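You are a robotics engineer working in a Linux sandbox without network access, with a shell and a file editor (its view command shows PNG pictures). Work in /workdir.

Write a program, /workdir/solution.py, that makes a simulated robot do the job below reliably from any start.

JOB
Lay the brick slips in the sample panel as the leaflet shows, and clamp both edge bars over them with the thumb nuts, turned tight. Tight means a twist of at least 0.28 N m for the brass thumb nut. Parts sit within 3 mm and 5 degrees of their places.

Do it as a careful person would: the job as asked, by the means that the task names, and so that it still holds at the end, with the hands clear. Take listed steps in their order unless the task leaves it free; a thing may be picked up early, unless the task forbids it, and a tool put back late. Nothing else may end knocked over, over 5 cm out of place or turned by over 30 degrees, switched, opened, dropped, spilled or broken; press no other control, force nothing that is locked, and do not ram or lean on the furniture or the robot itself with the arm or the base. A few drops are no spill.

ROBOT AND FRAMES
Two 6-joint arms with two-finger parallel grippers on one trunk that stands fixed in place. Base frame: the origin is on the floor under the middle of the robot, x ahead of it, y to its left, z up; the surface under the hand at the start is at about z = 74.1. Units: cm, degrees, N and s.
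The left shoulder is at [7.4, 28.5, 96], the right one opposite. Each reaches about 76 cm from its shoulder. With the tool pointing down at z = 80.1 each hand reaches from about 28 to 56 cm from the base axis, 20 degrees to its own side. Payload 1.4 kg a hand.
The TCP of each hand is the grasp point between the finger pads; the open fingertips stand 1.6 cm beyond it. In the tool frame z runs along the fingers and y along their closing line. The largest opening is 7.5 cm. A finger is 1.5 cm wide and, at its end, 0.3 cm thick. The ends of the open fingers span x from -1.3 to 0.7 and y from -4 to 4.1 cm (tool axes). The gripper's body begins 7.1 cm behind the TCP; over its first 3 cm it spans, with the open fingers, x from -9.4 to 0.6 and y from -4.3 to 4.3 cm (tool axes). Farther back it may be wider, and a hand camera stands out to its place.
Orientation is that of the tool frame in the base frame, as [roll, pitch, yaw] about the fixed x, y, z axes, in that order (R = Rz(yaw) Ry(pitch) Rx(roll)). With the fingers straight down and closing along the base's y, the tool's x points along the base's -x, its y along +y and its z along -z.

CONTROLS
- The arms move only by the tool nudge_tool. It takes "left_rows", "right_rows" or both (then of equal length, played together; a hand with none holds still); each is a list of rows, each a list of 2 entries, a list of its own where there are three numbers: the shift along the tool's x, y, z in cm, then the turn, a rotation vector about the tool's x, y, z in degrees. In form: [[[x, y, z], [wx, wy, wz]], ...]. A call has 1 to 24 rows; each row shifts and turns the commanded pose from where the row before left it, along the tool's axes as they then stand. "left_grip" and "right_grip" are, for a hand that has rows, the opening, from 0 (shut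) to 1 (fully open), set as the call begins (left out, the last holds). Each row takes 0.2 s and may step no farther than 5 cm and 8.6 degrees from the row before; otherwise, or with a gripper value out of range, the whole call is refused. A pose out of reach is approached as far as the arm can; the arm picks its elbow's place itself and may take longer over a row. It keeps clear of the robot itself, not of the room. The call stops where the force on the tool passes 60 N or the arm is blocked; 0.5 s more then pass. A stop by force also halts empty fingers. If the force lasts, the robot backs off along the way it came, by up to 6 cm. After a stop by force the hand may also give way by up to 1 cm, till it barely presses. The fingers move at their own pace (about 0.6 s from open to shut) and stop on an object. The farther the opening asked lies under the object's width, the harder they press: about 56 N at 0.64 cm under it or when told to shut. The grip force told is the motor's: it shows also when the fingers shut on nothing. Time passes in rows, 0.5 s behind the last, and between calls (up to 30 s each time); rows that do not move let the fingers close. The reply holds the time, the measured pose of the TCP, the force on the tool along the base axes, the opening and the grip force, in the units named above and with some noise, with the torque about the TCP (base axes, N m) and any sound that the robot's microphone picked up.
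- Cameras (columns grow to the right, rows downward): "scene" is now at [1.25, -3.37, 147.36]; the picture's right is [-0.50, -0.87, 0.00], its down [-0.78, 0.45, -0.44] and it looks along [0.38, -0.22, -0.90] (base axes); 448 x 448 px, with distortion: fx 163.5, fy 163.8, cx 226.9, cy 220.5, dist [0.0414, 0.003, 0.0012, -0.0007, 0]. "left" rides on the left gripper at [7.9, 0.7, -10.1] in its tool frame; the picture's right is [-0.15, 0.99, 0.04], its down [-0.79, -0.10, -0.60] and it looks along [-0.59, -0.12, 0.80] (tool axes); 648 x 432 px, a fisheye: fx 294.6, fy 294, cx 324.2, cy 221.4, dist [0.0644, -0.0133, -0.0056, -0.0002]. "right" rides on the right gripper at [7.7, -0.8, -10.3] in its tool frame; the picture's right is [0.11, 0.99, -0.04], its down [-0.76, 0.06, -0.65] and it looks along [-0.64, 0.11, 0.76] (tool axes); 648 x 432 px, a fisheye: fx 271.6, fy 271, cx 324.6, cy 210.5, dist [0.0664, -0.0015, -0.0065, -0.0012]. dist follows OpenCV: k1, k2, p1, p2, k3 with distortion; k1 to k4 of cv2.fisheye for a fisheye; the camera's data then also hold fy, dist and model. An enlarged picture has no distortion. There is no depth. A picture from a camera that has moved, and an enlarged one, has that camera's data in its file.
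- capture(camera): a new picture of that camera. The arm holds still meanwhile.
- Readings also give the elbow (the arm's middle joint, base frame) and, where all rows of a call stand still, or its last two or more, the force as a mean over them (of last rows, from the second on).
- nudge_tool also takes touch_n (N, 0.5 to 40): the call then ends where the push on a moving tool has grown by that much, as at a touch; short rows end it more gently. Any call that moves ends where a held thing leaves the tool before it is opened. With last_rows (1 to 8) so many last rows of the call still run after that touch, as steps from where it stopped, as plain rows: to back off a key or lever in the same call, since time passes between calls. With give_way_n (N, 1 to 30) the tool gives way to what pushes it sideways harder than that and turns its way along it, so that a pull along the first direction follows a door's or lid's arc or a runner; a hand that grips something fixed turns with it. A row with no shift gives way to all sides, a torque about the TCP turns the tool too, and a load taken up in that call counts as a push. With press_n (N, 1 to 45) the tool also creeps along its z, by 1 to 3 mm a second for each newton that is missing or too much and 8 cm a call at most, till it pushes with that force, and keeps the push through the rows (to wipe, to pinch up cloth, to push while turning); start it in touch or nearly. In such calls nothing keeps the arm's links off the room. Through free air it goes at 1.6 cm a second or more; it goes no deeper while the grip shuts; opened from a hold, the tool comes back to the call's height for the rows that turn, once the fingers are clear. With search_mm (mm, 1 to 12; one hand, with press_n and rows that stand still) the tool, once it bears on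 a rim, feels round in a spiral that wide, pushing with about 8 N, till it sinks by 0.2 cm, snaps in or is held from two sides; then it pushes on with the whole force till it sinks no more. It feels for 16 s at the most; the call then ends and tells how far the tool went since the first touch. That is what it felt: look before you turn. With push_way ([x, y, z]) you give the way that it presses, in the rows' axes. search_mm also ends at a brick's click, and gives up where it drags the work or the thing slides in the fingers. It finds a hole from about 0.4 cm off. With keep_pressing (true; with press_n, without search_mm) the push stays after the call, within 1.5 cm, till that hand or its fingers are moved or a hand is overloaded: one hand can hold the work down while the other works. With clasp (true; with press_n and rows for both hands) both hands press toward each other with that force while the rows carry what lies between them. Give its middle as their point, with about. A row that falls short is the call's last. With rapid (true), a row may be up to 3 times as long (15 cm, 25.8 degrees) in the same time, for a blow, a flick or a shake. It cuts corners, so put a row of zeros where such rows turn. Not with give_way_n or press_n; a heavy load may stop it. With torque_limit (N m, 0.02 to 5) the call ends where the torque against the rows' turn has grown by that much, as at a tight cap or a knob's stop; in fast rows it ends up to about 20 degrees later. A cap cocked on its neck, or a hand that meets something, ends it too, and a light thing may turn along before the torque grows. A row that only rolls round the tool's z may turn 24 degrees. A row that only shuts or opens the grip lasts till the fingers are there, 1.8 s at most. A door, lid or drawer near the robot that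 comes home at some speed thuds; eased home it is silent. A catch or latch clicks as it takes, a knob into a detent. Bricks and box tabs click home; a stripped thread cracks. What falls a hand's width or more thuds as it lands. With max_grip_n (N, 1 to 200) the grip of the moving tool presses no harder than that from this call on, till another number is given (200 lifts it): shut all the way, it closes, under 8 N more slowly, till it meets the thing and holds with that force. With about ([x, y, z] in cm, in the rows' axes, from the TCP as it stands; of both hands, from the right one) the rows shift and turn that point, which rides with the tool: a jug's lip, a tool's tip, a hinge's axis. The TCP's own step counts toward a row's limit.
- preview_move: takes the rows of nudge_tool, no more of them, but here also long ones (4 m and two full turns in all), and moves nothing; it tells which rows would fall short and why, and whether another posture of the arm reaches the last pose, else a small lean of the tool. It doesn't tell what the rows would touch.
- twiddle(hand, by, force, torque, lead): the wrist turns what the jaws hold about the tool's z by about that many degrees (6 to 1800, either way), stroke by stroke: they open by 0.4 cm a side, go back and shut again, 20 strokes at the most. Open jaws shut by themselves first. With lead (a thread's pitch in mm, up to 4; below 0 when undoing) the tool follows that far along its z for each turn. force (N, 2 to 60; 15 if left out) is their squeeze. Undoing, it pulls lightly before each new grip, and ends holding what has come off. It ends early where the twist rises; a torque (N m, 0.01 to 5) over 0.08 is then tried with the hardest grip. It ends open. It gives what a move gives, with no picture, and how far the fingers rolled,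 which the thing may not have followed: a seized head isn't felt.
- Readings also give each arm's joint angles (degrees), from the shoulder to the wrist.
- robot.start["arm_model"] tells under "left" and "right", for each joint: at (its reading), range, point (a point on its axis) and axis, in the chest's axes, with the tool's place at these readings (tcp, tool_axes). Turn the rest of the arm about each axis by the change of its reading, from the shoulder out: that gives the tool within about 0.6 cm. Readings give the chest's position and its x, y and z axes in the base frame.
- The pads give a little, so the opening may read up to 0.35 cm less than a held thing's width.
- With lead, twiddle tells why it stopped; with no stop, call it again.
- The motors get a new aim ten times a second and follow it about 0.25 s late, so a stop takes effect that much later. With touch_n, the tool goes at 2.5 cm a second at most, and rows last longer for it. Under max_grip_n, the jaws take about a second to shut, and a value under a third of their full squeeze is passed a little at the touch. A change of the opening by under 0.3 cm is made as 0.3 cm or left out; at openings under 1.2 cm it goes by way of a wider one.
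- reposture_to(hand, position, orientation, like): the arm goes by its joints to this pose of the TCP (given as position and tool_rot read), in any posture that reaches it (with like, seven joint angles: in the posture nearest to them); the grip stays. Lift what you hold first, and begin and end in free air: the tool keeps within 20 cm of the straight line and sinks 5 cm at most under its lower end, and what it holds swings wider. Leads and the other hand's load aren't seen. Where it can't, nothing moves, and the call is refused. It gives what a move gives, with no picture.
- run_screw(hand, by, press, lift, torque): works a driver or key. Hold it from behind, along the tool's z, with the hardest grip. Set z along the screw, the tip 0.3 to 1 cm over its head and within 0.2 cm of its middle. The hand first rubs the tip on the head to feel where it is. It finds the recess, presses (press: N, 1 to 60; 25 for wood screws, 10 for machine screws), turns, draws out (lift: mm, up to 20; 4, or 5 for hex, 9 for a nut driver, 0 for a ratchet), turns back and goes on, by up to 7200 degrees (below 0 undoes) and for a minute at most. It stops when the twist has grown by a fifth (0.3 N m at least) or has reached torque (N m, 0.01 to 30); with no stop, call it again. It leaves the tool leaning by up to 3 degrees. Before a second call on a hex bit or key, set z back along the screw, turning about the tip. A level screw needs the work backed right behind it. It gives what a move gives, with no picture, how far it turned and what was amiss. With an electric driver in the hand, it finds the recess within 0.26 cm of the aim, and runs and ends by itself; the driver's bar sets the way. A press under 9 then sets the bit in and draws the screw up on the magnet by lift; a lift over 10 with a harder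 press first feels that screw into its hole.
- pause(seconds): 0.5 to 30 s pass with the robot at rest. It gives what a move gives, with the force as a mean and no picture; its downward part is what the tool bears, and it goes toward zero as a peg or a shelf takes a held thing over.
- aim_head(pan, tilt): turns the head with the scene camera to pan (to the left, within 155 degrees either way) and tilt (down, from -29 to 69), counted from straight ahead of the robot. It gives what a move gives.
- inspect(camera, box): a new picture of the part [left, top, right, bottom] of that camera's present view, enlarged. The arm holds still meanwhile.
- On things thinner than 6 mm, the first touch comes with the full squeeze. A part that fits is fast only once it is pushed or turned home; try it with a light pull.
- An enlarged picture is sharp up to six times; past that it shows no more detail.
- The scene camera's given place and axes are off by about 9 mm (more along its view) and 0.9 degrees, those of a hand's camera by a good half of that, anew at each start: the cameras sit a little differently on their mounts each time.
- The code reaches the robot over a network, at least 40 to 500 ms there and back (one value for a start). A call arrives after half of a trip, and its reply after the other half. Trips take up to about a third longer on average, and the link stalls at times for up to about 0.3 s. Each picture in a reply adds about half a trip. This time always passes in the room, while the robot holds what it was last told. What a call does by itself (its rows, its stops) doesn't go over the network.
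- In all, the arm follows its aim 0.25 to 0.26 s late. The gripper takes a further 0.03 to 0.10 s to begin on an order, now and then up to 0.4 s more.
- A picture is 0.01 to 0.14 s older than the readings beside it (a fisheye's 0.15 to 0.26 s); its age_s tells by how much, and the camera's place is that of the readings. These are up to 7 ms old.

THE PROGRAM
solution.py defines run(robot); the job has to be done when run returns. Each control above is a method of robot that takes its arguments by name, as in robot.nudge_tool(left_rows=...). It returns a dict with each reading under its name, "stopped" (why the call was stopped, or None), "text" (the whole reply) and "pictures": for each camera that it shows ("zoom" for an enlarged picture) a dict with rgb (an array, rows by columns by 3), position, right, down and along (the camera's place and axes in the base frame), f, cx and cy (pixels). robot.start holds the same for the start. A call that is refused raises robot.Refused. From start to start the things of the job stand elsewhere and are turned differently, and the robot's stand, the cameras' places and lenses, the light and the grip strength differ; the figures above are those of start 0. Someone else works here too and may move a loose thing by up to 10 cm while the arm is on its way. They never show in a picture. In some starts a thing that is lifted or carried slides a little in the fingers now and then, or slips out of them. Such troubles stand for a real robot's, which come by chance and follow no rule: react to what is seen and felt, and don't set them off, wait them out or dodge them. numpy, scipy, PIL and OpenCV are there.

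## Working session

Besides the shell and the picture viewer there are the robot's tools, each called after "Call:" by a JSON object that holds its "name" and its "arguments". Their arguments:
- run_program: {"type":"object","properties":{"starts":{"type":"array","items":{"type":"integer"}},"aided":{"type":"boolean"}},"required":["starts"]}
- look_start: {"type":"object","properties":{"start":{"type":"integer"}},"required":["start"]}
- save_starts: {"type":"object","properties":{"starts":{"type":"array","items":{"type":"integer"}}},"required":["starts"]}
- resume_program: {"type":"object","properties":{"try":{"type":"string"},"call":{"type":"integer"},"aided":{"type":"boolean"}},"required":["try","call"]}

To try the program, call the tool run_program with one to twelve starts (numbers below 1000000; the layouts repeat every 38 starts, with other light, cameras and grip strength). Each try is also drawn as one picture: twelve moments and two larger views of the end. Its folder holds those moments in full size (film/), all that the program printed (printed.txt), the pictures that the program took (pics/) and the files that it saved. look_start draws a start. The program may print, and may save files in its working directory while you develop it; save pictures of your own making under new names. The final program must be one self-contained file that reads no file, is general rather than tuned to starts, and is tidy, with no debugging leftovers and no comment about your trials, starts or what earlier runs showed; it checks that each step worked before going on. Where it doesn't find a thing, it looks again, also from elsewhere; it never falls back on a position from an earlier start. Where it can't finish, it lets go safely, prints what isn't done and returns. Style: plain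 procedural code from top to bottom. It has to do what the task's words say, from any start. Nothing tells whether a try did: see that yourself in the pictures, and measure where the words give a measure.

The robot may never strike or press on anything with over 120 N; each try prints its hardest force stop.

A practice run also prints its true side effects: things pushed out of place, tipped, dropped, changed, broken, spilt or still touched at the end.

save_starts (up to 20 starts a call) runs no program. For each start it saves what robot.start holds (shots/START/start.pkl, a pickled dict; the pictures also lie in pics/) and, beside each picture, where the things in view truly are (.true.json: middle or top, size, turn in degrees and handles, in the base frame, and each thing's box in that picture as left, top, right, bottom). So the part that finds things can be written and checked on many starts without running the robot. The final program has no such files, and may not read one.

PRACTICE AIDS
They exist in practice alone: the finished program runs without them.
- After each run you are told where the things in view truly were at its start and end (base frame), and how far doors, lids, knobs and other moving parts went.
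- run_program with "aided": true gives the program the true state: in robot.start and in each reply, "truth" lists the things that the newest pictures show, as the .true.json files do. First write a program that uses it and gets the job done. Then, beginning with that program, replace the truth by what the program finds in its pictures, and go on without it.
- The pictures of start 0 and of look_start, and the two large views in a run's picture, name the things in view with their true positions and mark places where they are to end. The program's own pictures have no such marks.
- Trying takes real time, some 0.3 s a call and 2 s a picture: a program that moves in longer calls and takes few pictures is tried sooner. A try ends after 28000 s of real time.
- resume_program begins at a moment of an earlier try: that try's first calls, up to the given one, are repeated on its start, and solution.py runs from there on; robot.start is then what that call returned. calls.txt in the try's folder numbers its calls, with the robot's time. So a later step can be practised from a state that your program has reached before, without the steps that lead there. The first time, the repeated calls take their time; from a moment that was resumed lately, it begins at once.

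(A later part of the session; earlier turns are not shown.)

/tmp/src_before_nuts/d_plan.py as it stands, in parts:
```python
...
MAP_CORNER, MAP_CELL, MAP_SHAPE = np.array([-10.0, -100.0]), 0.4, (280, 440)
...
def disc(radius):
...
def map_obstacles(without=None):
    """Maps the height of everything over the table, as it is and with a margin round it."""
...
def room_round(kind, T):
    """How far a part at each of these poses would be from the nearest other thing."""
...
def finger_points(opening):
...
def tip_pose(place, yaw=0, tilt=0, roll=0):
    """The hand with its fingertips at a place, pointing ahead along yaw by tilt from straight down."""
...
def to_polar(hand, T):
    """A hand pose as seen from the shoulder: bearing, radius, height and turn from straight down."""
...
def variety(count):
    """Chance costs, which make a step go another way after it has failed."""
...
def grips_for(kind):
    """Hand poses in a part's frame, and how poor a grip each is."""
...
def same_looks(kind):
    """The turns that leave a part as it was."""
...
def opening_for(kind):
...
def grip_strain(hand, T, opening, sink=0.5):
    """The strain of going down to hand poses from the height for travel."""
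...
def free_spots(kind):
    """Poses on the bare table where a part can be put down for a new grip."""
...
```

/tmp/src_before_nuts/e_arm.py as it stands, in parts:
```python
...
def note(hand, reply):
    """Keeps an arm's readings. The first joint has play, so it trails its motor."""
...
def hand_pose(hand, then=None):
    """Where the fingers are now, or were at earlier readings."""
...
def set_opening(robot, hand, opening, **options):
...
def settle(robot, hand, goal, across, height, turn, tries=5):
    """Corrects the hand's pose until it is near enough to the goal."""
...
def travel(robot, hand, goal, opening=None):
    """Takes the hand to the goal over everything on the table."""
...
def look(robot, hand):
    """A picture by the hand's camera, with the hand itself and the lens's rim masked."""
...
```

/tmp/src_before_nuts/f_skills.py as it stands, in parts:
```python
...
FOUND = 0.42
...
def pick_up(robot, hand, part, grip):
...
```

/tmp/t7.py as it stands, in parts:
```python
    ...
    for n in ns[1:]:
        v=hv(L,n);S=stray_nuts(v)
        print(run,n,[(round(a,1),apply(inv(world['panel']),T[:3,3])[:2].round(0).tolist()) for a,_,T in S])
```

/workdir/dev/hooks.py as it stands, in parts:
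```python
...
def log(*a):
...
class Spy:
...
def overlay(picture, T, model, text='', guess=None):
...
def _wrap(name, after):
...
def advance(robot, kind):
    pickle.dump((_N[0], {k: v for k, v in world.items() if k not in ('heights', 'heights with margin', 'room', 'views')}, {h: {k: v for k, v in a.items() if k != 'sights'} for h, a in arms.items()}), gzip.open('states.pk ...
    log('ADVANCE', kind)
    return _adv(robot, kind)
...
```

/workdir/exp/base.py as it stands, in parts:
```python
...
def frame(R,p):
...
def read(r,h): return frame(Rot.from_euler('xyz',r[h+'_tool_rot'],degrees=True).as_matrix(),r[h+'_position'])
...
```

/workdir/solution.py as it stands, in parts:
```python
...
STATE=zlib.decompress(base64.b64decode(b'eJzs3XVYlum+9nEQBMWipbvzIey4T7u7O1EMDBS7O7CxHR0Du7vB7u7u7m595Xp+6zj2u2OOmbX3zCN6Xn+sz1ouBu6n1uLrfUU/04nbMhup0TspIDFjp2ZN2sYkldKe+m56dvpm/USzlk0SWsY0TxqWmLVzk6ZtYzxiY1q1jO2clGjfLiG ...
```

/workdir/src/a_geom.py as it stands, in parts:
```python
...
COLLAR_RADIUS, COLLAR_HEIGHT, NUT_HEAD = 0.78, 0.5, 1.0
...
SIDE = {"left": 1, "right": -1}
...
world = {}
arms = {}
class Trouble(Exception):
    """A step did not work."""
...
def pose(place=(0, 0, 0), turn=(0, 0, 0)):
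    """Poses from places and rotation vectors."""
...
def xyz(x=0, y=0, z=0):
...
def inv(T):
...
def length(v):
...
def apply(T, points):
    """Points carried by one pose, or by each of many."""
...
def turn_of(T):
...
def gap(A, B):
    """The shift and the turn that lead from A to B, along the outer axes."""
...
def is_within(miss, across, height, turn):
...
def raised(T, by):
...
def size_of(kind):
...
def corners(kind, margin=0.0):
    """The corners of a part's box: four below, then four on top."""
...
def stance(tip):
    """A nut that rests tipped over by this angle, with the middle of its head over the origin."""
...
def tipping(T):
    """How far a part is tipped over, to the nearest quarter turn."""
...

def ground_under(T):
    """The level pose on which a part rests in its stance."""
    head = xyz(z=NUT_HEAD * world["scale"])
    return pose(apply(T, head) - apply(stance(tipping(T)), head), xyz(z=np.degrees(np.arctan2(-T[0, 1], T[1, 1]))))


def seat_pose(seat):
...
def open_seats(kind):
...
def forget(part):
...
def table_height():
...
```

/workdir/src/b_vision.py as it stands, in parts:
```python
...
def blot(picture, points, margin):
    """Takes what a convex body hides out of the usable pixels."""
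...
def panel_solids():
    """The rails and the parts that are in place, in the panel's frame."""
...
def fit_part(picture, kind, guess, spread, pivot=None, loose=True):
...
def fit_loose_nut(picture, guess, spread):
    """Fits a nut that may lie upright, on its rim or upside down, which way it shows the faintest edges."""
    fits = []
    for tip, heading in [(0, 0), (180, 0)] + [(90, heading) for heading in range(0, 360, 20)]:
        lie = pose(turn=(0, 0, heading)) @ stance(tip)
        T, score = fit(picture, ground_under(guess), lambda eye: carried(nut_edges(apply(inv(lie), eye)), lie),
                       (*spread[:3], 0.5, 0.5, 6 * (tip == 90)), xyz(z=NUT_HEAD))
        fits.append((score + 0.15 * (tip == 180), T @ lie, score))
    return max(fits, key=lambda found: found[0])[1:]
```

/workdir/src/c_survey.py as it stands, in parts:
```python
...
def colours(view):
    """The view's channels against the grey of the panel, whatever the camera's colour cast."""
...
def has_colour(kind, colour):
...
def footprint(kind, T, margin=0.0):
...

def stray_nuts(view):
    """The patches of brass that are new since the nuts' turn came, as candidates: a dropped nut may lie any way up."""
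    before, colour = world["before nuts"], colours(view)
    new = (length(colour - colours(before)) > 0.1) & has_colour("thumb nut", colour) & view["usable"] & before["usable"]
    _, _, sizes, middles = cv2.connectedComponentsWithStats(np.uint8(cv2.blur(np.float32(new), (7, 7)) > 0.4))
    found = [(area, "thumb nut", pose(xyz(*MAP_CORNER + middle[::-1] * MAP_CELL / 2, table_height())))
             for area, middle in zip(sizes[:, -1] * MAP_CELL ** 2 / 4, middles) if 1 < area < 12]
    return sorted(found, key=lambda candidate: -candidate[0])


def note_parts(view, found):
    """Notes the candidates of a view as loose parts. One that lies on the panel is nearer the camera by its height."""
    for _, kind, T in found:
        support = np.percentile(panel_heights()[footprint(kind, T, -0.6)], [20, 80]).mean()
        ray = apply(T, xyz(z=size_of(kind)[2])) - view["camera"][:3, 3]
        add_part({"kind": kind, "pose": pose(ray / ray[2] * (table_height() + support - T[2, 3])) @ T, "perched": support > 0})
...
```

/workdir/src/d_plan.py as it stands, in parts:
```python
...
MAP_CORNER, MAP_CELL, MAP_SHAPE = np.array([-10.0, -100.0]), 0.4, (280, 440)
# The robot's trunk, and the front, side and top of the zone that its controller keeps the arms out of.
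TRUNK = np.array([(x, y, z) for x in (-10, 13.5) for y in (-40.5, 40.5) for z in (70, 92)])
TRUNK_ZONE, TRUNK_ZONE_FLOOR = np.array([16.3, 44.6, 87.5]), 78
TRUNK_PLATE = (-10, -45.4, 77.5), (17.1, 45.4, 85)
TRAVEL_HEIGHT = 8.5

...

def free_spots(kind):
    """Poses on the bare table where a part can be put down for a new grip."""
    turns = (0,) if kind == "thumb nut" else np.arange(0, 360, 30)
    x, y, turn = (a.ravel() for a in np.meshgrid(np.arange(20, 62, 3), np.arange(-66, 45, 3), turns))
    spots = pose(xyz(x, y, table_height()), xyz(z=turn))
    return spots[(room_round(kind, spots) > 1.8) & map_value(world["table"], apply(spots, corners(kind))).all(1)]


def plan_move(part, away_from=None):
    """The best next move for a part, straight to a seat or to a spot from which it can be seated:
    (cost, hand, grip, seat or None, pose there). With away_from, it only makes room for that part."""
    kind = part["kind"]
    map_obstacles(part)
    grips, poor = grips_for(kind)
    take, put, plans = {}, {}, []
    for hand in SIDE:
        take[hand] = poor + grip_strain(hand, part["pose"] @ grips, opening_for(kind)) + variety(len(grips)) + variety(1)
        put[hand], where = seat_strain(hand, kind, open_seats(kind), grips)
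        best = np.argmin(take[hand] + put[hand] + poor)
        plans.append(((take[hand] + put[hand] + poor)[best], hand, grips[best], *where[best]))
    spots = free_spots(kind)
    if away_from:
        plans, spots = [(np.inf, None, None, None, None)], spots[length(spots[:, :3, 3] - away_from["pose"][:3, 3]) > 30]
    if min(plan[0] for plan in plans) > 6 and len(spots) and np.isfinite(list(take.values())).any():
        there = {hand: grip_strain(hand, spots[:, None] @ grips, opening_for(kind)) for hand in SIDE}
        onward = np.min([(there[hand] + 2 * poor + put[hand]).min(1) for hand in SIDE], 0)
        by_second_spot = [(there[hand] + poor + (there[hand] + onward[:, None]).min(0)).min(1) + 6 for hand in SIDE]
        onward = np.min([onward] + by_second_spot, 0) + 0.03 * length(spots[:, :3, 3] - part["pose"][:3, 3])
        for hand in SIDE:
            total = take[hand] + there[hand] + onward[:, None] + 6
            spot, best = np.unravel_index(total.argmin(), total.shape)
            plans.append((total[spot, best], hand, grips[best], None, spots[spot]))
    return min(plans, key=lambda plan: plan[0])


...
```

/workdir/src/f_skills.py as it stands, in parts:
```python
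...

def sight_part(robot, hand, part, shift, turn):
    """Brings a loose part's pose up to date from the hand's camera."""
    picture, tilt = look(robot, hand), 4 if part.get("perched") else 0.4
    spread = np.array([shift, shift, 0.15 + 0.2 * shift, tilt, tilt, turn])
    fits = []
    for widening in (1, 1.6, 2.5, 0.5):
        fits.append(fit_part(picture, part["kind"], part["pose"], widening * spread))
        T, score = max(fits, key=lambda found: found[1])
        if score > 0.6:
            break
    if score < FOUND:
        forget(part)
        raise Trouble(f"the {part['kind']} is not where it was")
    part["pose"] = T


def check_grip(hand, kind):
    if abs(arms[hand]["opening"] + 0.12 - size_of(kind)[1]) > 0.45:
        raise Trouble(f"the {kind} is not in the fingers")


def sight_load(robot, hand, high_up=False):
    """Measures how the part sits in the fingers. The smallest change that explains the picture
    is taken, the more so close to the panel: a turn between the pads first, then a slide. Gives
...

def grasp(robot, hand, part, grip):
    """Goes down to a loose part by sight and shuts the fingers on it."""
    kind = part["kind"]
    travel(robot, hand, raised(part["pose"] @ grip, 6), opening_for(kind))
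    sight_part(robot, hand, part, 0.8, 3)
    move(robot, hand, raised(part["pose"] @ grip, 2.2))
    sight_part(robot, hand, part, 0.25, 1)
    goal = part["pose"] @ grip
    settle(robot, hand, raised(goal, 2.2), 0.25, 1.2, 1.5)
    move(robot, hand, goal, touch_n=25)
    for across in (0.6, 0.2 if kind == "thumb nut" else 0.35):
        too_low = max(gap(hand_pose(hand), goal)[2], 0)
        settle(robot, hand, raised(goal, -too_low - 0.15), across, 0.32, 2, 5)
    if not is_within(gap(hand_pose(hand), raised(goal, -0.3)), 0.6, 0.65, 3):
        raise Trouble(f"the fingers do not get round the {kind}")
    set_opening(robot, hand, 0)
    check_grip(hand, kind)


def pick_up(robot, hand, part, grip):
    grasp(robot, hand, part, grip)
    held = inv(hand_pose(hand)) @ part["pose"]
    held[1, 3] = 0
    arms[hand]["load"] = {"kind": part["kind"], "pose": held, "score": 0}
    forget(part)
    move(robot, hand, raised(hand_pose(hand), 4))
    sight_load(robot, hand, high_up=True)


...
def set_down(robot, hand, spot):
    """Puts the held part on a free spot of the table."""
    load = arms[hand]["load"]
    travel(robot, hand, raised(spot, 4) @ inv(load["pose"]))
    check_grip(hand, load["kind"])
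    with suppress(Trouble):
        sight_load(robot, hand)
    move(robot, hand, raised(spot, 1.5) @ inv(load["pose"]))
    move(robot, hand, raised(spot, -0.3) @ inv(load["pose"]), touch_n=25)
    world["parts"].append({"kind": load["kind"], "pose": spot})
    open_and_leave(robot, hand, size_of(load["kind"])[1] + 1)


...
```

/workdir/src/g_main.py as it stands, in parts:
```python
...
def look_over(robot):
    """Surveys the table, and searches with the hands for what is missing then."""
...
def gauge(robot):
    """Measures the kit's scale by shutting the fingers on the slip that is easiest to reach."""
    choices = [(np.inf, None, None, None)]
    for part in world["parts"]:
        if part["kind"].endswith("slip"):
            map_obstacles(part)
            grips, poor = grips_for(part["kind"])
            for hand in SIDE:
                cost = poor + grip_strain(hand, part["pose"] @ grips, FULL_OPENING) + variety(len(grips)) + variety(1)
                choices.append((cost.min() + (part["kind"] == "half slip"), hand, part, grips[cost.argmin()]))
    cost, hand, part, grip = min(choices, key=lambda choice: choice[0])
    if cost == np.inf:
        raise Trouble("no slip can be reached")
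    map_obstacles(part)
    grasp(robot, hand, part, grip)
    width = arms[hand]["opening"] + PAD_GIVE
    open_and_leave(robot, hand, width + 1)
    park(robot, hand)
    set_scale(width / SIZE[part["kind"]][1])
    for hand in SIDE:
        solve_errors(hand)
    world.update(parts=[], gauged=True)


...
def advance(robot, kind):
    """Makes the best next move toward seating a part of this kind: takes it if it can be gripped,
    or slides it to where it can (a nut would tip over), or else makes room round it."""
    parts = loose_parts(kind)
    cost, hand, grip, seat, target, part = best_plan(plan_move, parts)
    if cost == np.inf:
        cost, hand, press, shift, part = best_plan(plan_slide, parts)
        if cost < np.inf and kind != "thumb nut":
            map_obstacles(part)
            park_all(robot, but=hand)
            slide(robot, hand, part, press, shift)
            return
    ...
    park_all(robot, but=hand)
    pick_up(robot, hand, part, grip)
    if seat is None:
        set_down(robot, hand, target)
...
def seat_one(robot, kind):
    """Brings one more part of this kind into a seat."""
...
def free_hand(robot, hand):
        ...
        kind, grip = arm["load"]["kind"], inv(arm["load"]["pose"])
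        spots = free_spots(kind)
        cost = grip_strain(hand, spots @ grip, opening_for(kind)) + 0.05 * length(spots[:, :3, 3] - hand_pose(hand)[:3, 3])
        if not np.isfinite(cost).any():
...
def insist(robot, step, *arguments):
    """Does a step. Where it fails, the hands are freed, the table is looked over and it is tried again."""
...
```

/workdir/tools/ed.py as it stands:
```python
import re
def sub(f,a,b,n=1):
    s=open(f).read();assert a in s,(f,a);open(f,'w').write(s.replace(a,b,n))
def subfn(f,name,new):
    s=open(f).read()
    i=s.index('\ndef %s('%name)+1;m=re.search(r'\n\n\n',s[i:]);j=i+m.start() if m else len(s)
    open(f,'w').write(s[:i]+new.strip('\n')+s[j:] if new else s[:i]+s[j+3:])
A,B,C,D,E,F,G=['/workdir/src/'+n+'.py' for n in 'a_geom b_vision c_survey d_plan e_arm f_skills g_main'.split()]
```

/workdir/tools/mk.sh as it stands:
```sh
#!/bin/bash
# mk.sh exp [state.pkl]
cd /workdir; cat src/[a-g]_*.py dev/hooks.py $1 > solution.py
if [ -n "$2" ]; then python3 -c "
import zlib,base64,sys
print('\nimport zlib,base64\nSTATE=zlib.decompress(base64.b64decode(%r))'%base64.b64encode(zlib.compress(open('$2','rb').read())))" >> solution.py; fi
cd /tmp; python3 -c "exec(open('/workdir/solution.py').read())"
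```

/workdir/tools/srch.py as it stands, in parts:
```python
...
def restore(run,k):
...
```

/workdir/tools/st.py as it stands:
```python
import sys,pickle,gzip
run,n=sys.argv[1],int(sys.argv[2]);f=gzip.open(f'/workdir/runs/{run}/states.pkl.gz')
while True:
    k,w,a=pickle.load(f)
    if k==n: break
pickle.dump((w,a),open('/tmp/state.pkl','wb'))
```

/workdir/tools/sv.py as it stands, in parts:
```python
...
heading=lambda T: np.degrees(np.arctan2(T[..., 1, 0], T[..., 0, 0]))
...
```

View /tmp/a.png

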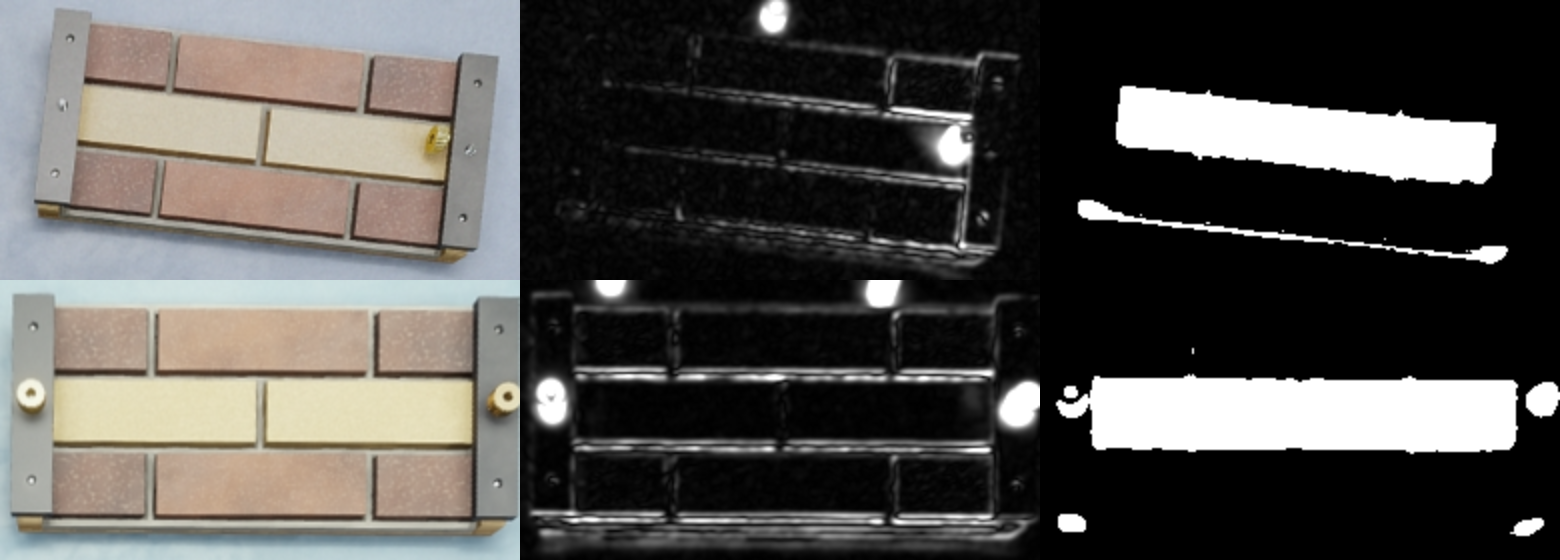

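```bash
cd /workdir && python3 - <<'E'
exec(open('tools/ed.py').read())
subfn(C,'stray_nuts','''
def stray_nuts(view):
    """The patches of brass that are new since the nuts' turn came, as candidates: a dropped nut may lie any way up."""
    both = dict(view, usable=view["usable"] & world["before nuts"]["usable"])
    for kind, T in panel_solids():
        if kind == "thumb nut":
            blot(both, apply(world["panel"] @ T, corners(kind)), 3)
    colour, before = colours(view), colours(world["before nuts"])
    change = length(colour - np.clip(colour, cv2.erode(before, disc(2)), cv2.dilate(before, disc(2))))
    new = np.float32((change > 0.08) & has_colour("thumb nut", colour) & both["usable"])
    _, _, sizes, middles = cv2.connectedComponentsWithStats(np.uint8(cv2.blur(new, (7, 7)) > 0.4))
    found = [(area, "thumb nut", pose(xyz(*MAP_CORNER + middle[::-1] * MAP_CELL / 2, table_height())))
             for area, middle in zip(sizes[:, -1] * MAP_CELL ** 2 / 4, middles) if 1 < area < 20]
    return sorted(found, key=lambda candidate: -candidate[0])
''')
E
python3 /tmp/t7.py | sed 's/np.float64//g' | tr '\n' ';'
```

```text
036_start13 657 [((9.1), [23.0, 1.0])];036_start17 471 [((4.9), [-26.0, 5.0])];036_start17 497 [((4.9), [-26.0, 4.0])];036_start17 684 [((8.9), [24.0, 2.0])];036_start2 606 [((4.8), [-20.0, 1.0])];036_start26 460 [((4.4), [35.0, 31.0])];036_start26 471 [((4.4), [35.0, 31.0])];036_start26 482 [((4.5), [35.0, 31.0])];036_start26 493 [((4.3), [35.0, 31.0])];036_start26 504 [((4.6), [35.0, 31.0])];036_start33 526 [((7.0), [32.0, 29.0])];036_start33 537 [((7.0), [32.0, 29.0])];036_start33 587 [((7.0), [32.0, 29.0])];036_start33 636 [((7.0), [32.0, 29.0])];036_start33 682 [((7.0), [32.0, 29.0])];036_start7 869 [((7.0), [-23.0, 1.0])];038_start12 727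 [((8.4), [-23.0, 2.0])];038_start16 776 [((3.4), [-22.0, 0.0])];038_start26 673 [((7.0), [-23.0, 2.0])];038_start33 765 [((9.0), [-21.0, 2.0])];038_start34 617 [((7.0), [21.0, 2.0])];042_start10 575 [((12.4), [17.0, 1.0])];042_start10 607 [((12.6), [17.0, 1.0])];042_start10 621 [((12.6), [17.0, 1.0])];042_start10 657 [((12.7), [17.0, 1.0])];042_start10 687 [((12.3), [17.0, 1.0])];042_start32 711 [((4.3), [-22.0, 1.0])];042_start6 835 [((5.0), [-20.0, 1.0])];042_start8 718 [((8.4), [22.0, 2.0])];042_start9 656 [((7.5), [-23.0, 1.0])];
```

```bash
cd /workdir && python3 - <<'E'
exec(open('tools/ed.py').read())
sub(D,'''def free_spots(kind):
    """Poses on the bare table where a part can be put down for a new grip."""
    turns = (0,) if kind == "thumb nut" else np.arange(0, 360, 30)
    x, y, turn = (a.ravel() for a in np.meshgrid(np.arange(20, 62, 3), np.arange(-66, 45, 3), turns))''','''def free_spots(kind, turn_step=30):
    """Poses on the bare table where a part can be put down for a new grip."""
    x, y, turn = (a.ravel() for a in np.meshgrid(np.arange(20, 62, 3), np.arange(-66, 45, 3), np.arange(0, 360, turn_step)))''')
sub(D,'''def plan_move(part, away_from=None):''','''def righting_grips(tip):
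    """Hand poses across the head of a nut that lies tipped over, in the nut's frame."""
    turn, tilt = (a.ravel() for a in np.meshgrid((0, 180), (-30, 0, 25, 45)))
    hands = tip_pose(apply(stance(tip), xyz(z=NUT_HEAD * world["scale"])), turn, tilt) @ pose((0, 0, 0.55))
    too_low = 0.2 - apply(hands, finger_points(0))[..., 2].min(1)
    return inv(stance(tip)) @ raised(hands, np.maximum(too_low, 0))


def plan_righting(part):
    """The next move for a nut on its rim or upside down. It is taken with the hand tilted one way
    and put down with the hand tilted the other way, or first put where a hand can do that."""
    kind, tip, opening = part["kind"], tipping(part["pose"]), opening_for(part["kind"])
    grips, turns, spots = righting_grips(tip), same_looks(kind)[:1 if tip == 90 else None], free_spots(kind)
    there = {(hand, by): grip_strain(hand, spots[:, None] @ stance(tip - by) @ grips, opening) for hand in SIDE for by in (0, 75)}
    onward = np.min([(there[hand, 0] + there[hand, 75].min(0)).min(1) for hand in SIDE], 0) + 6
    poor = 0.03 * length(spots[:, :3, 3] - part["pose"][:3, 3]) + 8 / room_round(kind, spots) + variety(len(spots))
    plans = []
    for (hand, by), put in there.items():
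        take = grip_strain(hand, part["pose"] @ turns[:, None] @ grips, opening) + variety(len(grips))
        total = take.min(0) + put + (poor if by else poor + onward)[:, None]
        spot, best = np.unravel_index(total.argmin(), total.shape)
        plans.append((total[spot, best], hand, turns[take[:, best].argmin()] @ grips[best], None, spots[spot] @ stance(tip - by)))
    return min(plans, key=lambda plan: plan[0])


def plan_move(part, away_from=None):''')
sub(D,'''    map_obstacles(part)
    grips, poor = grips_for(kind)
    take, put''','''    map_obstacles(part)
    if tipping(part["pose"]):
        return plan_righting(part)
    grips, poor = grips_for(kind)
    take, put''')
sub(D,'    spots = free_spots(kind)\n    if away_from','    spots = free_spots(kind, 360 if kind == "thumb nut" else 30)\n    if away_from')
sub(D,'''# The robot's trunk, and the front, side and top of the zone that its controller keeps the arms out of.
TRUNK = np.array([(x, y, z) for x in (-10, 13.5) for y in (-40.5, 40.5) for z in (70, 92)])
TRUNK_ZONE, TRUNK_ZONE_FLOOR = np.array([16.3, 44.6, 87.5]), 78
TRUNK_PLATE = (-10, -45.4, 77.5), (17.1, 45.4, 85)
''','''# The robot's trunk, and two corners of its plate, which overhangs the table.
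TRUNK = np.array([(x, y, z) for x in (-10, 13.5) for y in (-40.5, 40.5) for z in (70, 92)])
TRUNK_PLATE = (-10, -45.4, 77.5), (17.1, 45.4, 85)
# The front, side and top of the zone that the controller keeps the arms out of, and its underside.
TRUNK_ZONE, TRUNK_ZONE_FLOOR = np.array([16.3, 44.6, 87.5]), 78
''')
subfn(F,'sight_part','''
def sight_part(robot, hand, part, shift, turn):
    """Brings a loose part's pose up to date from the hand's camera."""
    picture, kind, tilt = look(robot, hand), part["kind"], 4 if part.get("perched") else 0.4
    fits = []
    for widening in (1, 1.6, 2.5, 0.5):
        spread = widening * np.array([shift, shift, 0.15 + 0.2 * shift, tilt, tilt, turn])
        fits.append(fit_loose_nut(picture, part["pose"], spread) if kind == "thumb nut" else fit_part(picture, kind, part["pose"], spread))
        T, score = max(fits, key=lambda found: found[1])
        if score > 0.6:
            break
    if score < FOUND:
        forget(part)
        raise Trouble(f"the {kind} is not where it was")
    part["pose"] = T
''')
sub(F,'''def grasp(robot, hand, part, grip):
    """Goes down to a loose part by sight and shuts the fingers on it."""
    kind = part["kind"]
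    travel(robot, hand, raised(part["pose"] @ grip, 6), opening_for(kind))
    sight_part(robot, hand, part, 0.8, 3)
''','''def approach(robot, hand, part, grip):
    """Brings the open hand over a loose part. Tells whether that lies the way it was thought to."""
    expected = part["pose"]
    travel(robot, hand, raised(expected @ grip, 6), opening_for(part["kind"]))
    sight_part(robot, hand, part, 0.8, 3)
    return length(gap(expected, part["pose"])[3:]) < 15


def grasp(robot, hand, part, grip):
    """Goes down to the part below the hand by sight and shuts the fingers on it."""
    kind = part["kind"]
''')
sub(F,'''    goal = part["pose"] @ grip
    settle(''','''    goal = part["pose"] @ grip
    if not is_within(gap(hand_pose(hand), goal), 3, 5, 20):
        raise Trouble(f"the {kind} looks different from close by")
    settle(''')
sub(F,'''"pose": held, "score": 0}''','''"pose": held, "score": 0, "stance": stance(tipping(part["pose"]))}''')
sub(F,'''{"kind": load["kind"], "pose": spot}''','''{"kind": load["kind"], "pose": ground_under(spot) @ stance(tipping(spot))}''')
sub(G,'''    grasp(robot, hand, part, grip)
    width''','''    approach(robot, hand, part, grip)
    grasp(robot, hand, part, grip)
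    width''')
sub(G,'''    pick_up(robot, hand, part, grip)
''','''    if not approach(robot, hand, part, grip):
        return
    pick_up(robot, hand, part, grip)
''')
sub(G,'''spots = free_spots(kind)
''','''spots = free_spots(kind) @ arm["load"]["stance"]
''')
sub(B,'''        fits.append((score + 0.15 * (tip == 180), T @ lie, score))
    return max(fits, key=lambda found: found[0])[1:]''','''        fits.append((T @ lie, score + 0.15 * (tip == 180)))
    return max(fits, key=lambda found: found[1])''')
E
cat > /tmp/t9.py <<'E'
exec(open('/workdir/tools/srch.py').read())
rng=np.random.default_rng(1)
def pitch(T): return np.degrees(np.arcsin(-T[2,0]))
for run in ('042_start10','042_start6','038_start12'):
    restore(run,-1);world['failures']=0;base=world['parts']
    for k in range(7):
        world['parts']=[];map_obstacles()
        while True:
            p=xyz(rng.uniform(25,60),rng.uniform(-55,10))
            h=world['heights'][footprint('thumb nut',pose(p))]
            if np.ptp(h)<.1 and h.max()<4: break
        part=dict(kind='thumb nut',pose=pose(p+xyz(z=table_height()+h.max()),xyz(z=rng.uniform(0,360)))@stance(rng.choice([90,90,180])))
        world['parts']=[part];s='%s h%.1f %d hd%.0f:'%(p[:2].round(),h.max(),tipping(part['pose']),heading(ground_under(part['pose'])));t=time.time()
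        for i in range(7):
            cost,hand,grip,seat,T=plan_move(part)
            if cost==np.inf: s+=' INF';break
            s+=' %s%.0f[%.0f>%.0f]%s'%(hand[0],cost,pitch(part['pose']@grip),pitch(T@grip),T[:2,3].round().astype(int) if seat is None else 'seat')
            if seat is not None: break
            part['pose']=ground_under(T)@stance(tipping(T))
        print(s,'%.0fs'%(time.time()-t))
E
timeout 570 python3 /tmp/t9.py
```

```text
[43.  7.] h0.0 180 hd52: l3[45>-9][41 17] l3[-30>45][41 18] l-2[-0>-0]seat 1s
[ 54. -28.] h0.0 180 hd-162: r4[45>-9][ 41 -59] r5[-30>45][ 41 -63] r-3[-0>-0]seat 1s
[26. -6.] h0.0 180 hd-166: l3[45>51][32 19] l3[-30>45][32 18] l-2[-0>-0]seat 1s
[ 53. -35.] h0.0 90 hd163: r10[25>25][ 51 -60] r3[45>-30][ 41 -66] r-2[-0>-0]seat 1s
[ 51. -37.] h0.0 90 hd175: r10[25>25][ 51 -60] r3[45>-30][ 41 -66] r-2[-0>-0]seat 1s
[59. -8.] h0.0 180 hd-165: l3[45>-9][53 14] l9[-0>-0][50 19] l3[-30>45][50 18] l-2[-0>-0]seat 1s
[ 59. -21.] h0.0 90 hd42: INF 0s
[ 52. -15.] h0.0 90 hd-30: r10[25>25][38 11] l3[-30>45][38 12] l1[-0>-0]seat 1s
[ 26. -21.] h0.0 90 hd165: r14[-0>-0][36  6] l3[45>-30][35 12] l1[-0>-0]seat 1s
[47.  0.] h0.0 90 hd-147: r10[25>25][38 13] l3[-30>45][38 12] l1[-0>-0]seat 1s
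[34. -0.] h0.0 180 hd-177: l3[45>21][35 13] l3[-30>45][35 12] l1[-0>-0]seat 1s
[ 51. -45.] h0.0 90 hd-65: r11[25>25][ 28 -66] r3[-30>45][ 29 -66] r3[-0>-0]seat 1s
[49. -4.] h0.0 90 hd69: l5[45>-30][44 12] l1[-0>-0]seat 0s
[55.  1.] h0.0 180 hd-44: l3[45>57][47 11] l3[-30>45][47 12] l1[-0>-0]seat 1s
[ 25. -13.] h0.0 90 hd-101: r8[45>-30][ 29 -63] r5[-0>-0]seat 0s
[ 59. -45.] h0.0 180 hd174: r12[25>25][ 47 -66] r3[45>-28][ 42 -65] r9[-0>-0][ 36 -65] r2[-30>45][ 35 -66] r5[-0>-0]seat 1s
[ 46. -53.] h0.0 90 hd-118: r3[-30>45][ 47 -66] r7[-0>-0]seat 1s
[ 52. -41.] h2.8 180 hd-61: r3[45>-9][ 42 -65] r9[-0>-0][ 36 -65] r2[-30>45][ 35 -66] r5[-0>-0]seat 1s
[27. -1.] h0.0 90 hd59: l4[45>-30][29 15] r6[-0>-0]seat 1s
[ 31. -29.] h0.0 90 hd2: r10[-0>-0][ 28 -64] r2[-30>45][ 29 -66] r5[-0>-0]seat 0s
[ 29. -14.] h0.0 90 hd137: l6[45>-30][29 15] r6[-0>-0]seat 1s
```

```bash
cd /workdir && python3 - <<'E'
exec(open('tools/ed.py').read())
subfn(D,'righting_grips','''
def righting_grips(tip):
    """Hand poses round a nut that lies tipped over, in its frame, and how poor a grip each is.
    Only those straight across its head are good."""
    turns = (0, 180) if tip == 180 else np.add.outer((0, 90, 180, 270), (-20, 0, 20))
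    turn, tilt = (a.ravel() for a in np.meshgrid(turns, (-30, 0, 25, 45)))
    hands = tip_pose(apply(stance(tip), xyz(z=NUT_HEAD * world["scale"])), turn, tilt) @ pose((0, 0, 0.55))
    too_low = 0.2 - apply(hands, finger_points(0))[..., 2].min(1)
    return inv(stance(tip)) @ raised(hands, np.maximum(too_low, 0)), 9 * (turn % 180 != 0)
''')
subfn(D,'plan_righting','''
def plan_righting(part):
    """The next move for a nut on its rim or upside down. It is taken with the hand tilted one way
    and put down with the hand tilted the other way, or first put where a hand can do that."""
    kind, tip, opening = part["kind"], tipping(part["pose"]), opening_for(part["kind"])
    (grips, poor), turns, spots = righting_grips(tip), same_looks(kind)[:1 if tip == 90 else None], free_spots(kind)
    there = {(hand, by): grip_strain(hand, spots[:, None] @ stance(tip - by) @ grips, opening) + poor for hand in SIDE for by in (0, 75)}
    onward = np.min([(there[hand, 0] + there[hand, 75].min(0)).min(1) for hand in SIDE], 0) + 6
    remote = 0.05 * length(spots[:, :3, 3] - part["pose"][:3, 3]) + 6 / room_round(kind, spots) + variety(len(spots))
    plans = []
    for (hand, by), put in there.items():
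        take = grip_strain(hand, part["pose"] @ turns[:, None] @ grips, opening) + variety(len(grips))
        total = take.min(0) + put + remote[:, None] + (poor if by else onward[:, None])
        spot, best = np.unravel_index(total.argmin(), total.shape)
        turn = turns[take[:, best].argmin()]
        plans.append((total[spot, best], hand, turn @ grips[best], None, spots[spot] @ stance(tip - by) @ inv(turn)))
    return min(plans, key=lambda plan: plan[0])
''')
subfn(A,'ground_under','''
def ground_under(T):
    """The level pose on which a part rests in its stance."""
    head, ahead = xyz(z=NUT_HEAD * world["scale"]), T[:3, :3] @ stance(tipping(T))[0, :3]
    return pose(apply(T, head) - apply(stance(tipping(T)), head), xyz(z=np.degrees(np.arctan2(ahead[1], ahead[0]))))
''')
subfn(F,'check_grip','''
def check_grip(hand, kind):
    """A nut on its rim may also be held by its faces."""
    widths = size_of(kind)[1:3 if kind == "thumb nut" else 2]
    if np.abs(arms[hand]["opening"] + 0.12 - widths).min() > 0.45:
        raise Trouble(f"the {kind} is not in the fingers")
''')
E
timeout 570 python3 /tmp/t9.py
```

```text
[43.  7.] h0.0 180 hd52: l3[45>-30][44 13] l9[-0>-0][44 16] l3[-30>45][44 18] l-2[-0>-0]seat 4s
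[ 54. -28.] h0.0 180 hd-162: r4[45>-30][ 56 -40] r11[25>25][ 44 -53] r3[-30>45][ 44 -57] r-3[-0>-0]seat 3s
[26. -6.] h0.0 180 hd-166: l4[45>-30][27  9] l10[-0>-0][32 14] l3[-30>45][32 15] l-2[-0>-0]seat 4s
[ 53. -35.] h0.0 90 hd163: r10[25>25][ 56 -35] r4[45>-30][ 56 -39] r-2[-0>-0]seat 3s
[ 51. -37.] h0.0 90 hd175: r10[25>25][ 56 -35] r4[45>-30][ 56 -39] r-2[-0>-0]seat 4s
[59. -8.] h0.0 180 hd-165: l4[45>-30][53 14] l9[-0>-0][50 16] l3[-30>45][50 15] l-2[-0>-0]seat 4s
[ 59. -21.] h0.0 90 hd42: r21[45>45][41 17] l3[-30>45][41 18] l-2[-0>-0]seat 3s
[ 52. -15.] h0.0 90 hd-30: r11[25>25][41  8] l3[-30>45][41  9] l1[-0>-0]seat 3s
[ 26. -21.] h0.0 90 hd165: r14[-0>-0][36  6] l3[45>-30][35  9] l1[-0>-0]seat 3s
[47.  0.] h0.0 90 hd-147: r10[25>25][48  6] l3[45>-30][47  9] l1[-0>-0]seat 3s
[34. -0.] h0.0 180 hd-177: l3[45>-30][35 10] l9[-0>-0][35 11] l3[-30>45][35 12] l1[-0>-0]seat 3s
[ 51. -45.] h0.0 90 hd-65: r11[25>25][ 31 -63] r3[-30>45][ 32 -66] r3[-0>-0]seat 3s
[49. -4.] h0.0 90 hd69: l5[45>-30][47  9] l1[-0>-0]seat 2s
[55.  1.] h0.0 180 hd-44: l3[45>-30][50 11] l9[-0>-0][47 13] l3[-30>45][47 12] l1[-0>-0]seat 3s
[ 25. -13.] h0.0 90 hd-101: r9[45>-30][38  9] r6[-0>-0]seat 1s
[ 59. -45.] h0.0 180 hd174: r12[25>25][ 50 -60] r3[45>-30][ 42 -65] r9[-0>-0][ 39 -65] r2[-30>45][ 38 -66] r5[-0>-0]seat 3s
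[ 46. -53.] h0.0 90 hd-118: r3[-30>45][ 47 -63] r6[-0>-0]seat 2s
[ 52. -41.] h2.8 180 hd-61: r4[45>-30][ 42 -65] r9[-0>-0][ 39 -65] r2[-30>45][ 38 -66] r5[-0>-0]seat 3s
[27. -1.] h0.0 90 hd59: l5[45>-30][29 12] r6[-0>-0]seat 1s
[ 31. -29.] h0.0 90 hd2: r10[-0>-0][ 28 -61] r2[-30>45][ 29 -63] r5[-0>-0]seat 2s
[ 29. -14.] h0.0 90 hd137: l6[45>-30][29 12] r6[-0>-0]seat 1s
```

```bash
cd /workdir && python3 - <<'E'
exec(open('tools/ed.py').read())
sub('dev/hooks.py',"if k not in ('heights', 'heights with margin', 'room', 'views')","if k not in ('heights', 'heights with margin', 'room', 'views', 'before nuts')")
open('dev/hooks.py','a').write('''def true_nuts(): return [(np.round(x['centre'], 1).tolist(), round(x['tilt'])) for x in _LAST.get('truth') or [] if x['name'] == 'brass thumb nut']
_wrap('sight_part', lambda r, n, robot, h, part, *a: part['kind'] == 'thumb nut' and log('NUTSEEN', tipping(part['pose']), ground_under(part['pose'])[:3, 3] - (0, 0, table_height()), turn_of(ground_under(part['pose']))[2].round(), _LAST.get('nutscore'), true_nuts()))
_fln = fit_loose_nut
def fit_loose_nut(picture, guess, spread):
    global fit
    keep, fit = fit, _fit
    try: T, s = _fln(picture, guess, spread)
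    finally: fit = keep
    _LAST['nutscore'] = '#%d %.2f' % (len(_FITS), s)
    meta = {k: v for k, v in picture.items() if k not in ('rgb', 'channels', 'usable')}
    pickle.dump(dict(i=len(_FITS), meta=meta, rgb=cv2.imencode('.png', picture['rgb'])[1], usable=cv2.imencode('.png', picture['usable'])[1], guess=guess, spread=spread, T=T, s=s, scale=world['scale'], true=true_nuts()), open('nutcases.pkl', 'ab'))
    _FITS.append(0)
    pickle.dump(cv2.imencode('.jpg', overlay(picture, T, nut_edges, '#%d nut %d %.2f' % (len(_FITS) - 1, tipping(T), s)), [1, 85])[1], open('fits.pkl', 'ab'))
    return T, s
''')
E
cat > exp/s4.py <<'E'

def resume(robot):
    w,a=pickle.loads(STATE);world.clear();world.update(w);arms.update(a)
    for h in SIDE: note(h,robot.start);arms[h].setdefault('barred',[])
    map_obstacles()
class Dropped(Exception): pass
_so=screw_on; DROPS=[((17,0),50,5),((0,12),45,6),((16,14),55,9),((-4,6),50,7),((0,30),40,10)]
def screw_on(robot,hand,seat):
    if not DROPS: return _so(robot,hand,seat)
    (x,y),tilt,z=DROPS.pop(0);p=world['panel'][:3,3]+(x,y*SIDE[hand],z)
    travel(robot,hand,tip_pose(p,to_polar(hand,tip_pose(p))[0],tilt));set_opening(robot,hand,4);set_opening(robot,hand,0);log('DROPPED');raise Dropped()
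def step(robot):
    if FAIL: FAIL.pop();raise Trouble('dropped')
    seat_one(robot,'thumb nut')
FAIL=[]
def run(robot):
    resume(robot);robot=Spy(robot);look_over(robot)
    while len(open_seats('thumb nut'))>1:
        try: insist(robot,step)
        except Dropped: FAIL.append(1)
        except Trouble: break
E
python3 tools/st.py 042_start10 538; tools/mk.sh exp/s4.py /tmp/state.pkl
```

```text
(no output)
```

Call:
{"name": "resume_program", "arguments": {"try": "042_start10", "call": 538, "aided": true}}

```text
start 10: the program crashed; ended at 810 s after 0 calls; force stops 0; side effects: none; picture: runs/045_start10/film.png
truly, at the start (base frame, cm): sample panel middle [39.5, -21.8, 76.2], turned -97.0 degrees; yellow brick slip middle [36.7, 7.6, 74.8], turned -24.0 degrees; yellow brick slip middle [29.0, -52.8, 74.8], turned 2.0 degrees; red brick slip middle [39.1, 21.6, 74.8], turned 17.0 degrees; red brick slip middle [35.7, -64.5, 74.8], turned 150.0 degrees; brown half slip middle [64.8, -0.9, 74.8], turned 143.0 degrees; brown half slip middle [60.5, 13.5, 74.8], turned 179.0 degrees; brown half slip middle [49.3, -55.0, 74.8], turned 168.0 degrees; brown half slip middle [56.0, -63.6, 74.8], turned 63.0 degrees; edge bar middle [24.6, -11.4, 74.6], turned -2.0 degrees; edge bar middle [23.1, -35.3, 74.6], turned -9.0 degrees; brass thumb nut middle [59.7, -24.7, 74.8], turned 84.0 degrees; brass thumb nut middle [52.8, -21.5, 74.8], turned 126.0 degrees; fence nut middle [47.5, 37.7, 74.8], turned -110.0 degrees; leaflet middle [73.3, -29.2, 87.2], turned -88.0 degrees; fence nut middle [50.6, 44.0, 74.8], turned -132.0 degrees
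truly, at the end (base frame, cm): sample panel middle [39.5, -21.8, 76.2], turned -97.0 degrees; yellow brick slip middle [40.7, -12.3, 75.9], turned -97.0 degrees; yellow brick slip middle [38.4, -31.4, 75.9], turned 83.0 degrees; red brick slip middle [33.3, -21.0, 75.9], turned -97.0 degrees; red brick slip middle [45.8, -22.5, 75.9], turned -97.0 degrees; brown half slip middle [47.5, -8.3, 75.9], turned 83.0 degrees; brown half slip middle [34.9, -6.6, 75.9], turned 83.0 degrees; brown half slip middle [44.1, -37.0, 75.9], turned 83.0 degrees; brown half slip middle [31.6, -35.4, 75.9], turned -97.0 degrees; edge bar middle [37.2, -41.7, 77.1], turned -97.0 degrees; edge bar middle [41.9, -2.0, 77.1], turned -97.0 degrees; brass thumb nut middle [59.7, -24.7, 74.8], turned 84.0 degrees; brass thumb nut middle [52.8, -21.5, 74.8], turned 126.0 degrees; cross screwdriver middle [34.7, 49.8, 75.6], turned 53.0 degrees
Traceback (most recent call last):
  File "solution.py", line 1980, in run
    resume(robot);robot=Spy(robot);look_over(robot)
                                   ~~~~~~~~~^^^^^^^
  File "solution.py", line 1663, in look_over
    survey(robot)
    ~~~~~~^^^^^^^
  File "solution.py", line 1918, in g
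    try: r = f(*a, **k)
             ~^^^^^^^^^
  File "solution.py", line 736, in survey
    view = head_view(robot)
  File "solution.py", line 579, in head_view
    lens, pictures = robot.start["pictures"]["scene"], []
                     ~~~~~~~~~~~~~~~~~~~~~~~^^^^^^^^^
KeyError: 'scene'
```

```bash
cd /workdir && grep -E "\] [A-Z]" runs/045_start10/out.txt | grep -v ADVANCE | sed 's/\[0, 1, 2, 3, 4, 5, 6, 7, 8, 9\]//' | cut -c1-160
```

```text
(no output)
```

```bash
cd /workdir && python3 - <<'E'
exec(open('tools/ed.py').read())
sub('tools/st.py',"pickle.dump((w,a)","p=pickle.load(open('/workdir/shots/%s/start.pkl'%run.split('start')[1],'rb'))['pictures']['scene'];w['lens']=dict(f=p['f'],cy=p['cy'],rgb=p['rgb']*0)\npickle.dump((w,a)")
sub('exp/s4.py',"robot=Spy(robot);look_over","robot=Spy(robot);robot.start={'pictures':{'scene':world['lens']}};look_over")
E
python3 tools/st.py 042_start10 538; tools/mk.sh exp/s4.py /tmp/state.pkl
```

```text
(no output)
```

Call:
{"name": "resume_program", "arguments": {"try": "042_start10", "call": 538, "aided": true}}

```text
start 10: the program ran to its end; ended at 1266 s after 248 calls; force stops 0; side effects: the hand isn't clear of bp nut0; picture: runs/046_start10/film.png
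truly, at the start (base frame, cm): sample panel middle [39.5, -21.8, 76.2], turned -97.0 degrees; yellow brick slip middle [36.7, 7.6, 74.8], turned -24.0 degrees; yellow brick slip middle [29.0, -52.8, 74.8], turned 2.0 degrees; red brick slip middle [39.1, 21.6, 74.8], turned 17.0 degrees; red brick slip middle [35.7, -64.5, 74.8], turned 150.0 degrees; brown half slip middle [64.8, -0.9, 74.8], turned 143.0 degrees; brown half slip middle [60.5, 13.5, 74.8], turned 179.0 degrees; brown half slip middle [49.3, -55.0, 74.8], turned 168.0 degrees; brown half slip middle [56.0, -63.6, 74.8], turned 63.0 degrees; edge bar middle [24.6, -11.4, 74.6], turned -2.0 degrees; edge bar middle [23.1, -35.3, 74.6], turned -9.0 degrees; brass thumb nut middle [59.7, -24.7, 74.8], turned 84.0 degrees; brass thumb nut middle [52.8, -21.5, 74.8], turned 126.0 degrees; fence nut middle [47.5, 37.7, 74.8], turned -110.0 degrees; leaflet middle [73.3, -29.2, 87.2], turned -88.0 degrees; fence nut middle [50.6, 44.0, 74.8], turned -132.0 degrees
truly, at the end (base frame, cm): 
A step failed: dropped.
A step failed: dropped.
A step failed: dropped.
A step failed: dropped.
A step failed: dropped.
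A step failed: the thumb nut is not in the fingers.
A step failed: the thumb nut looks different from close by.
A step failed: the thumb nut looks different from close by.
A step failed: the thumb nut looks different from close by.
A step failed: the thumb nut looks different from close by.
```

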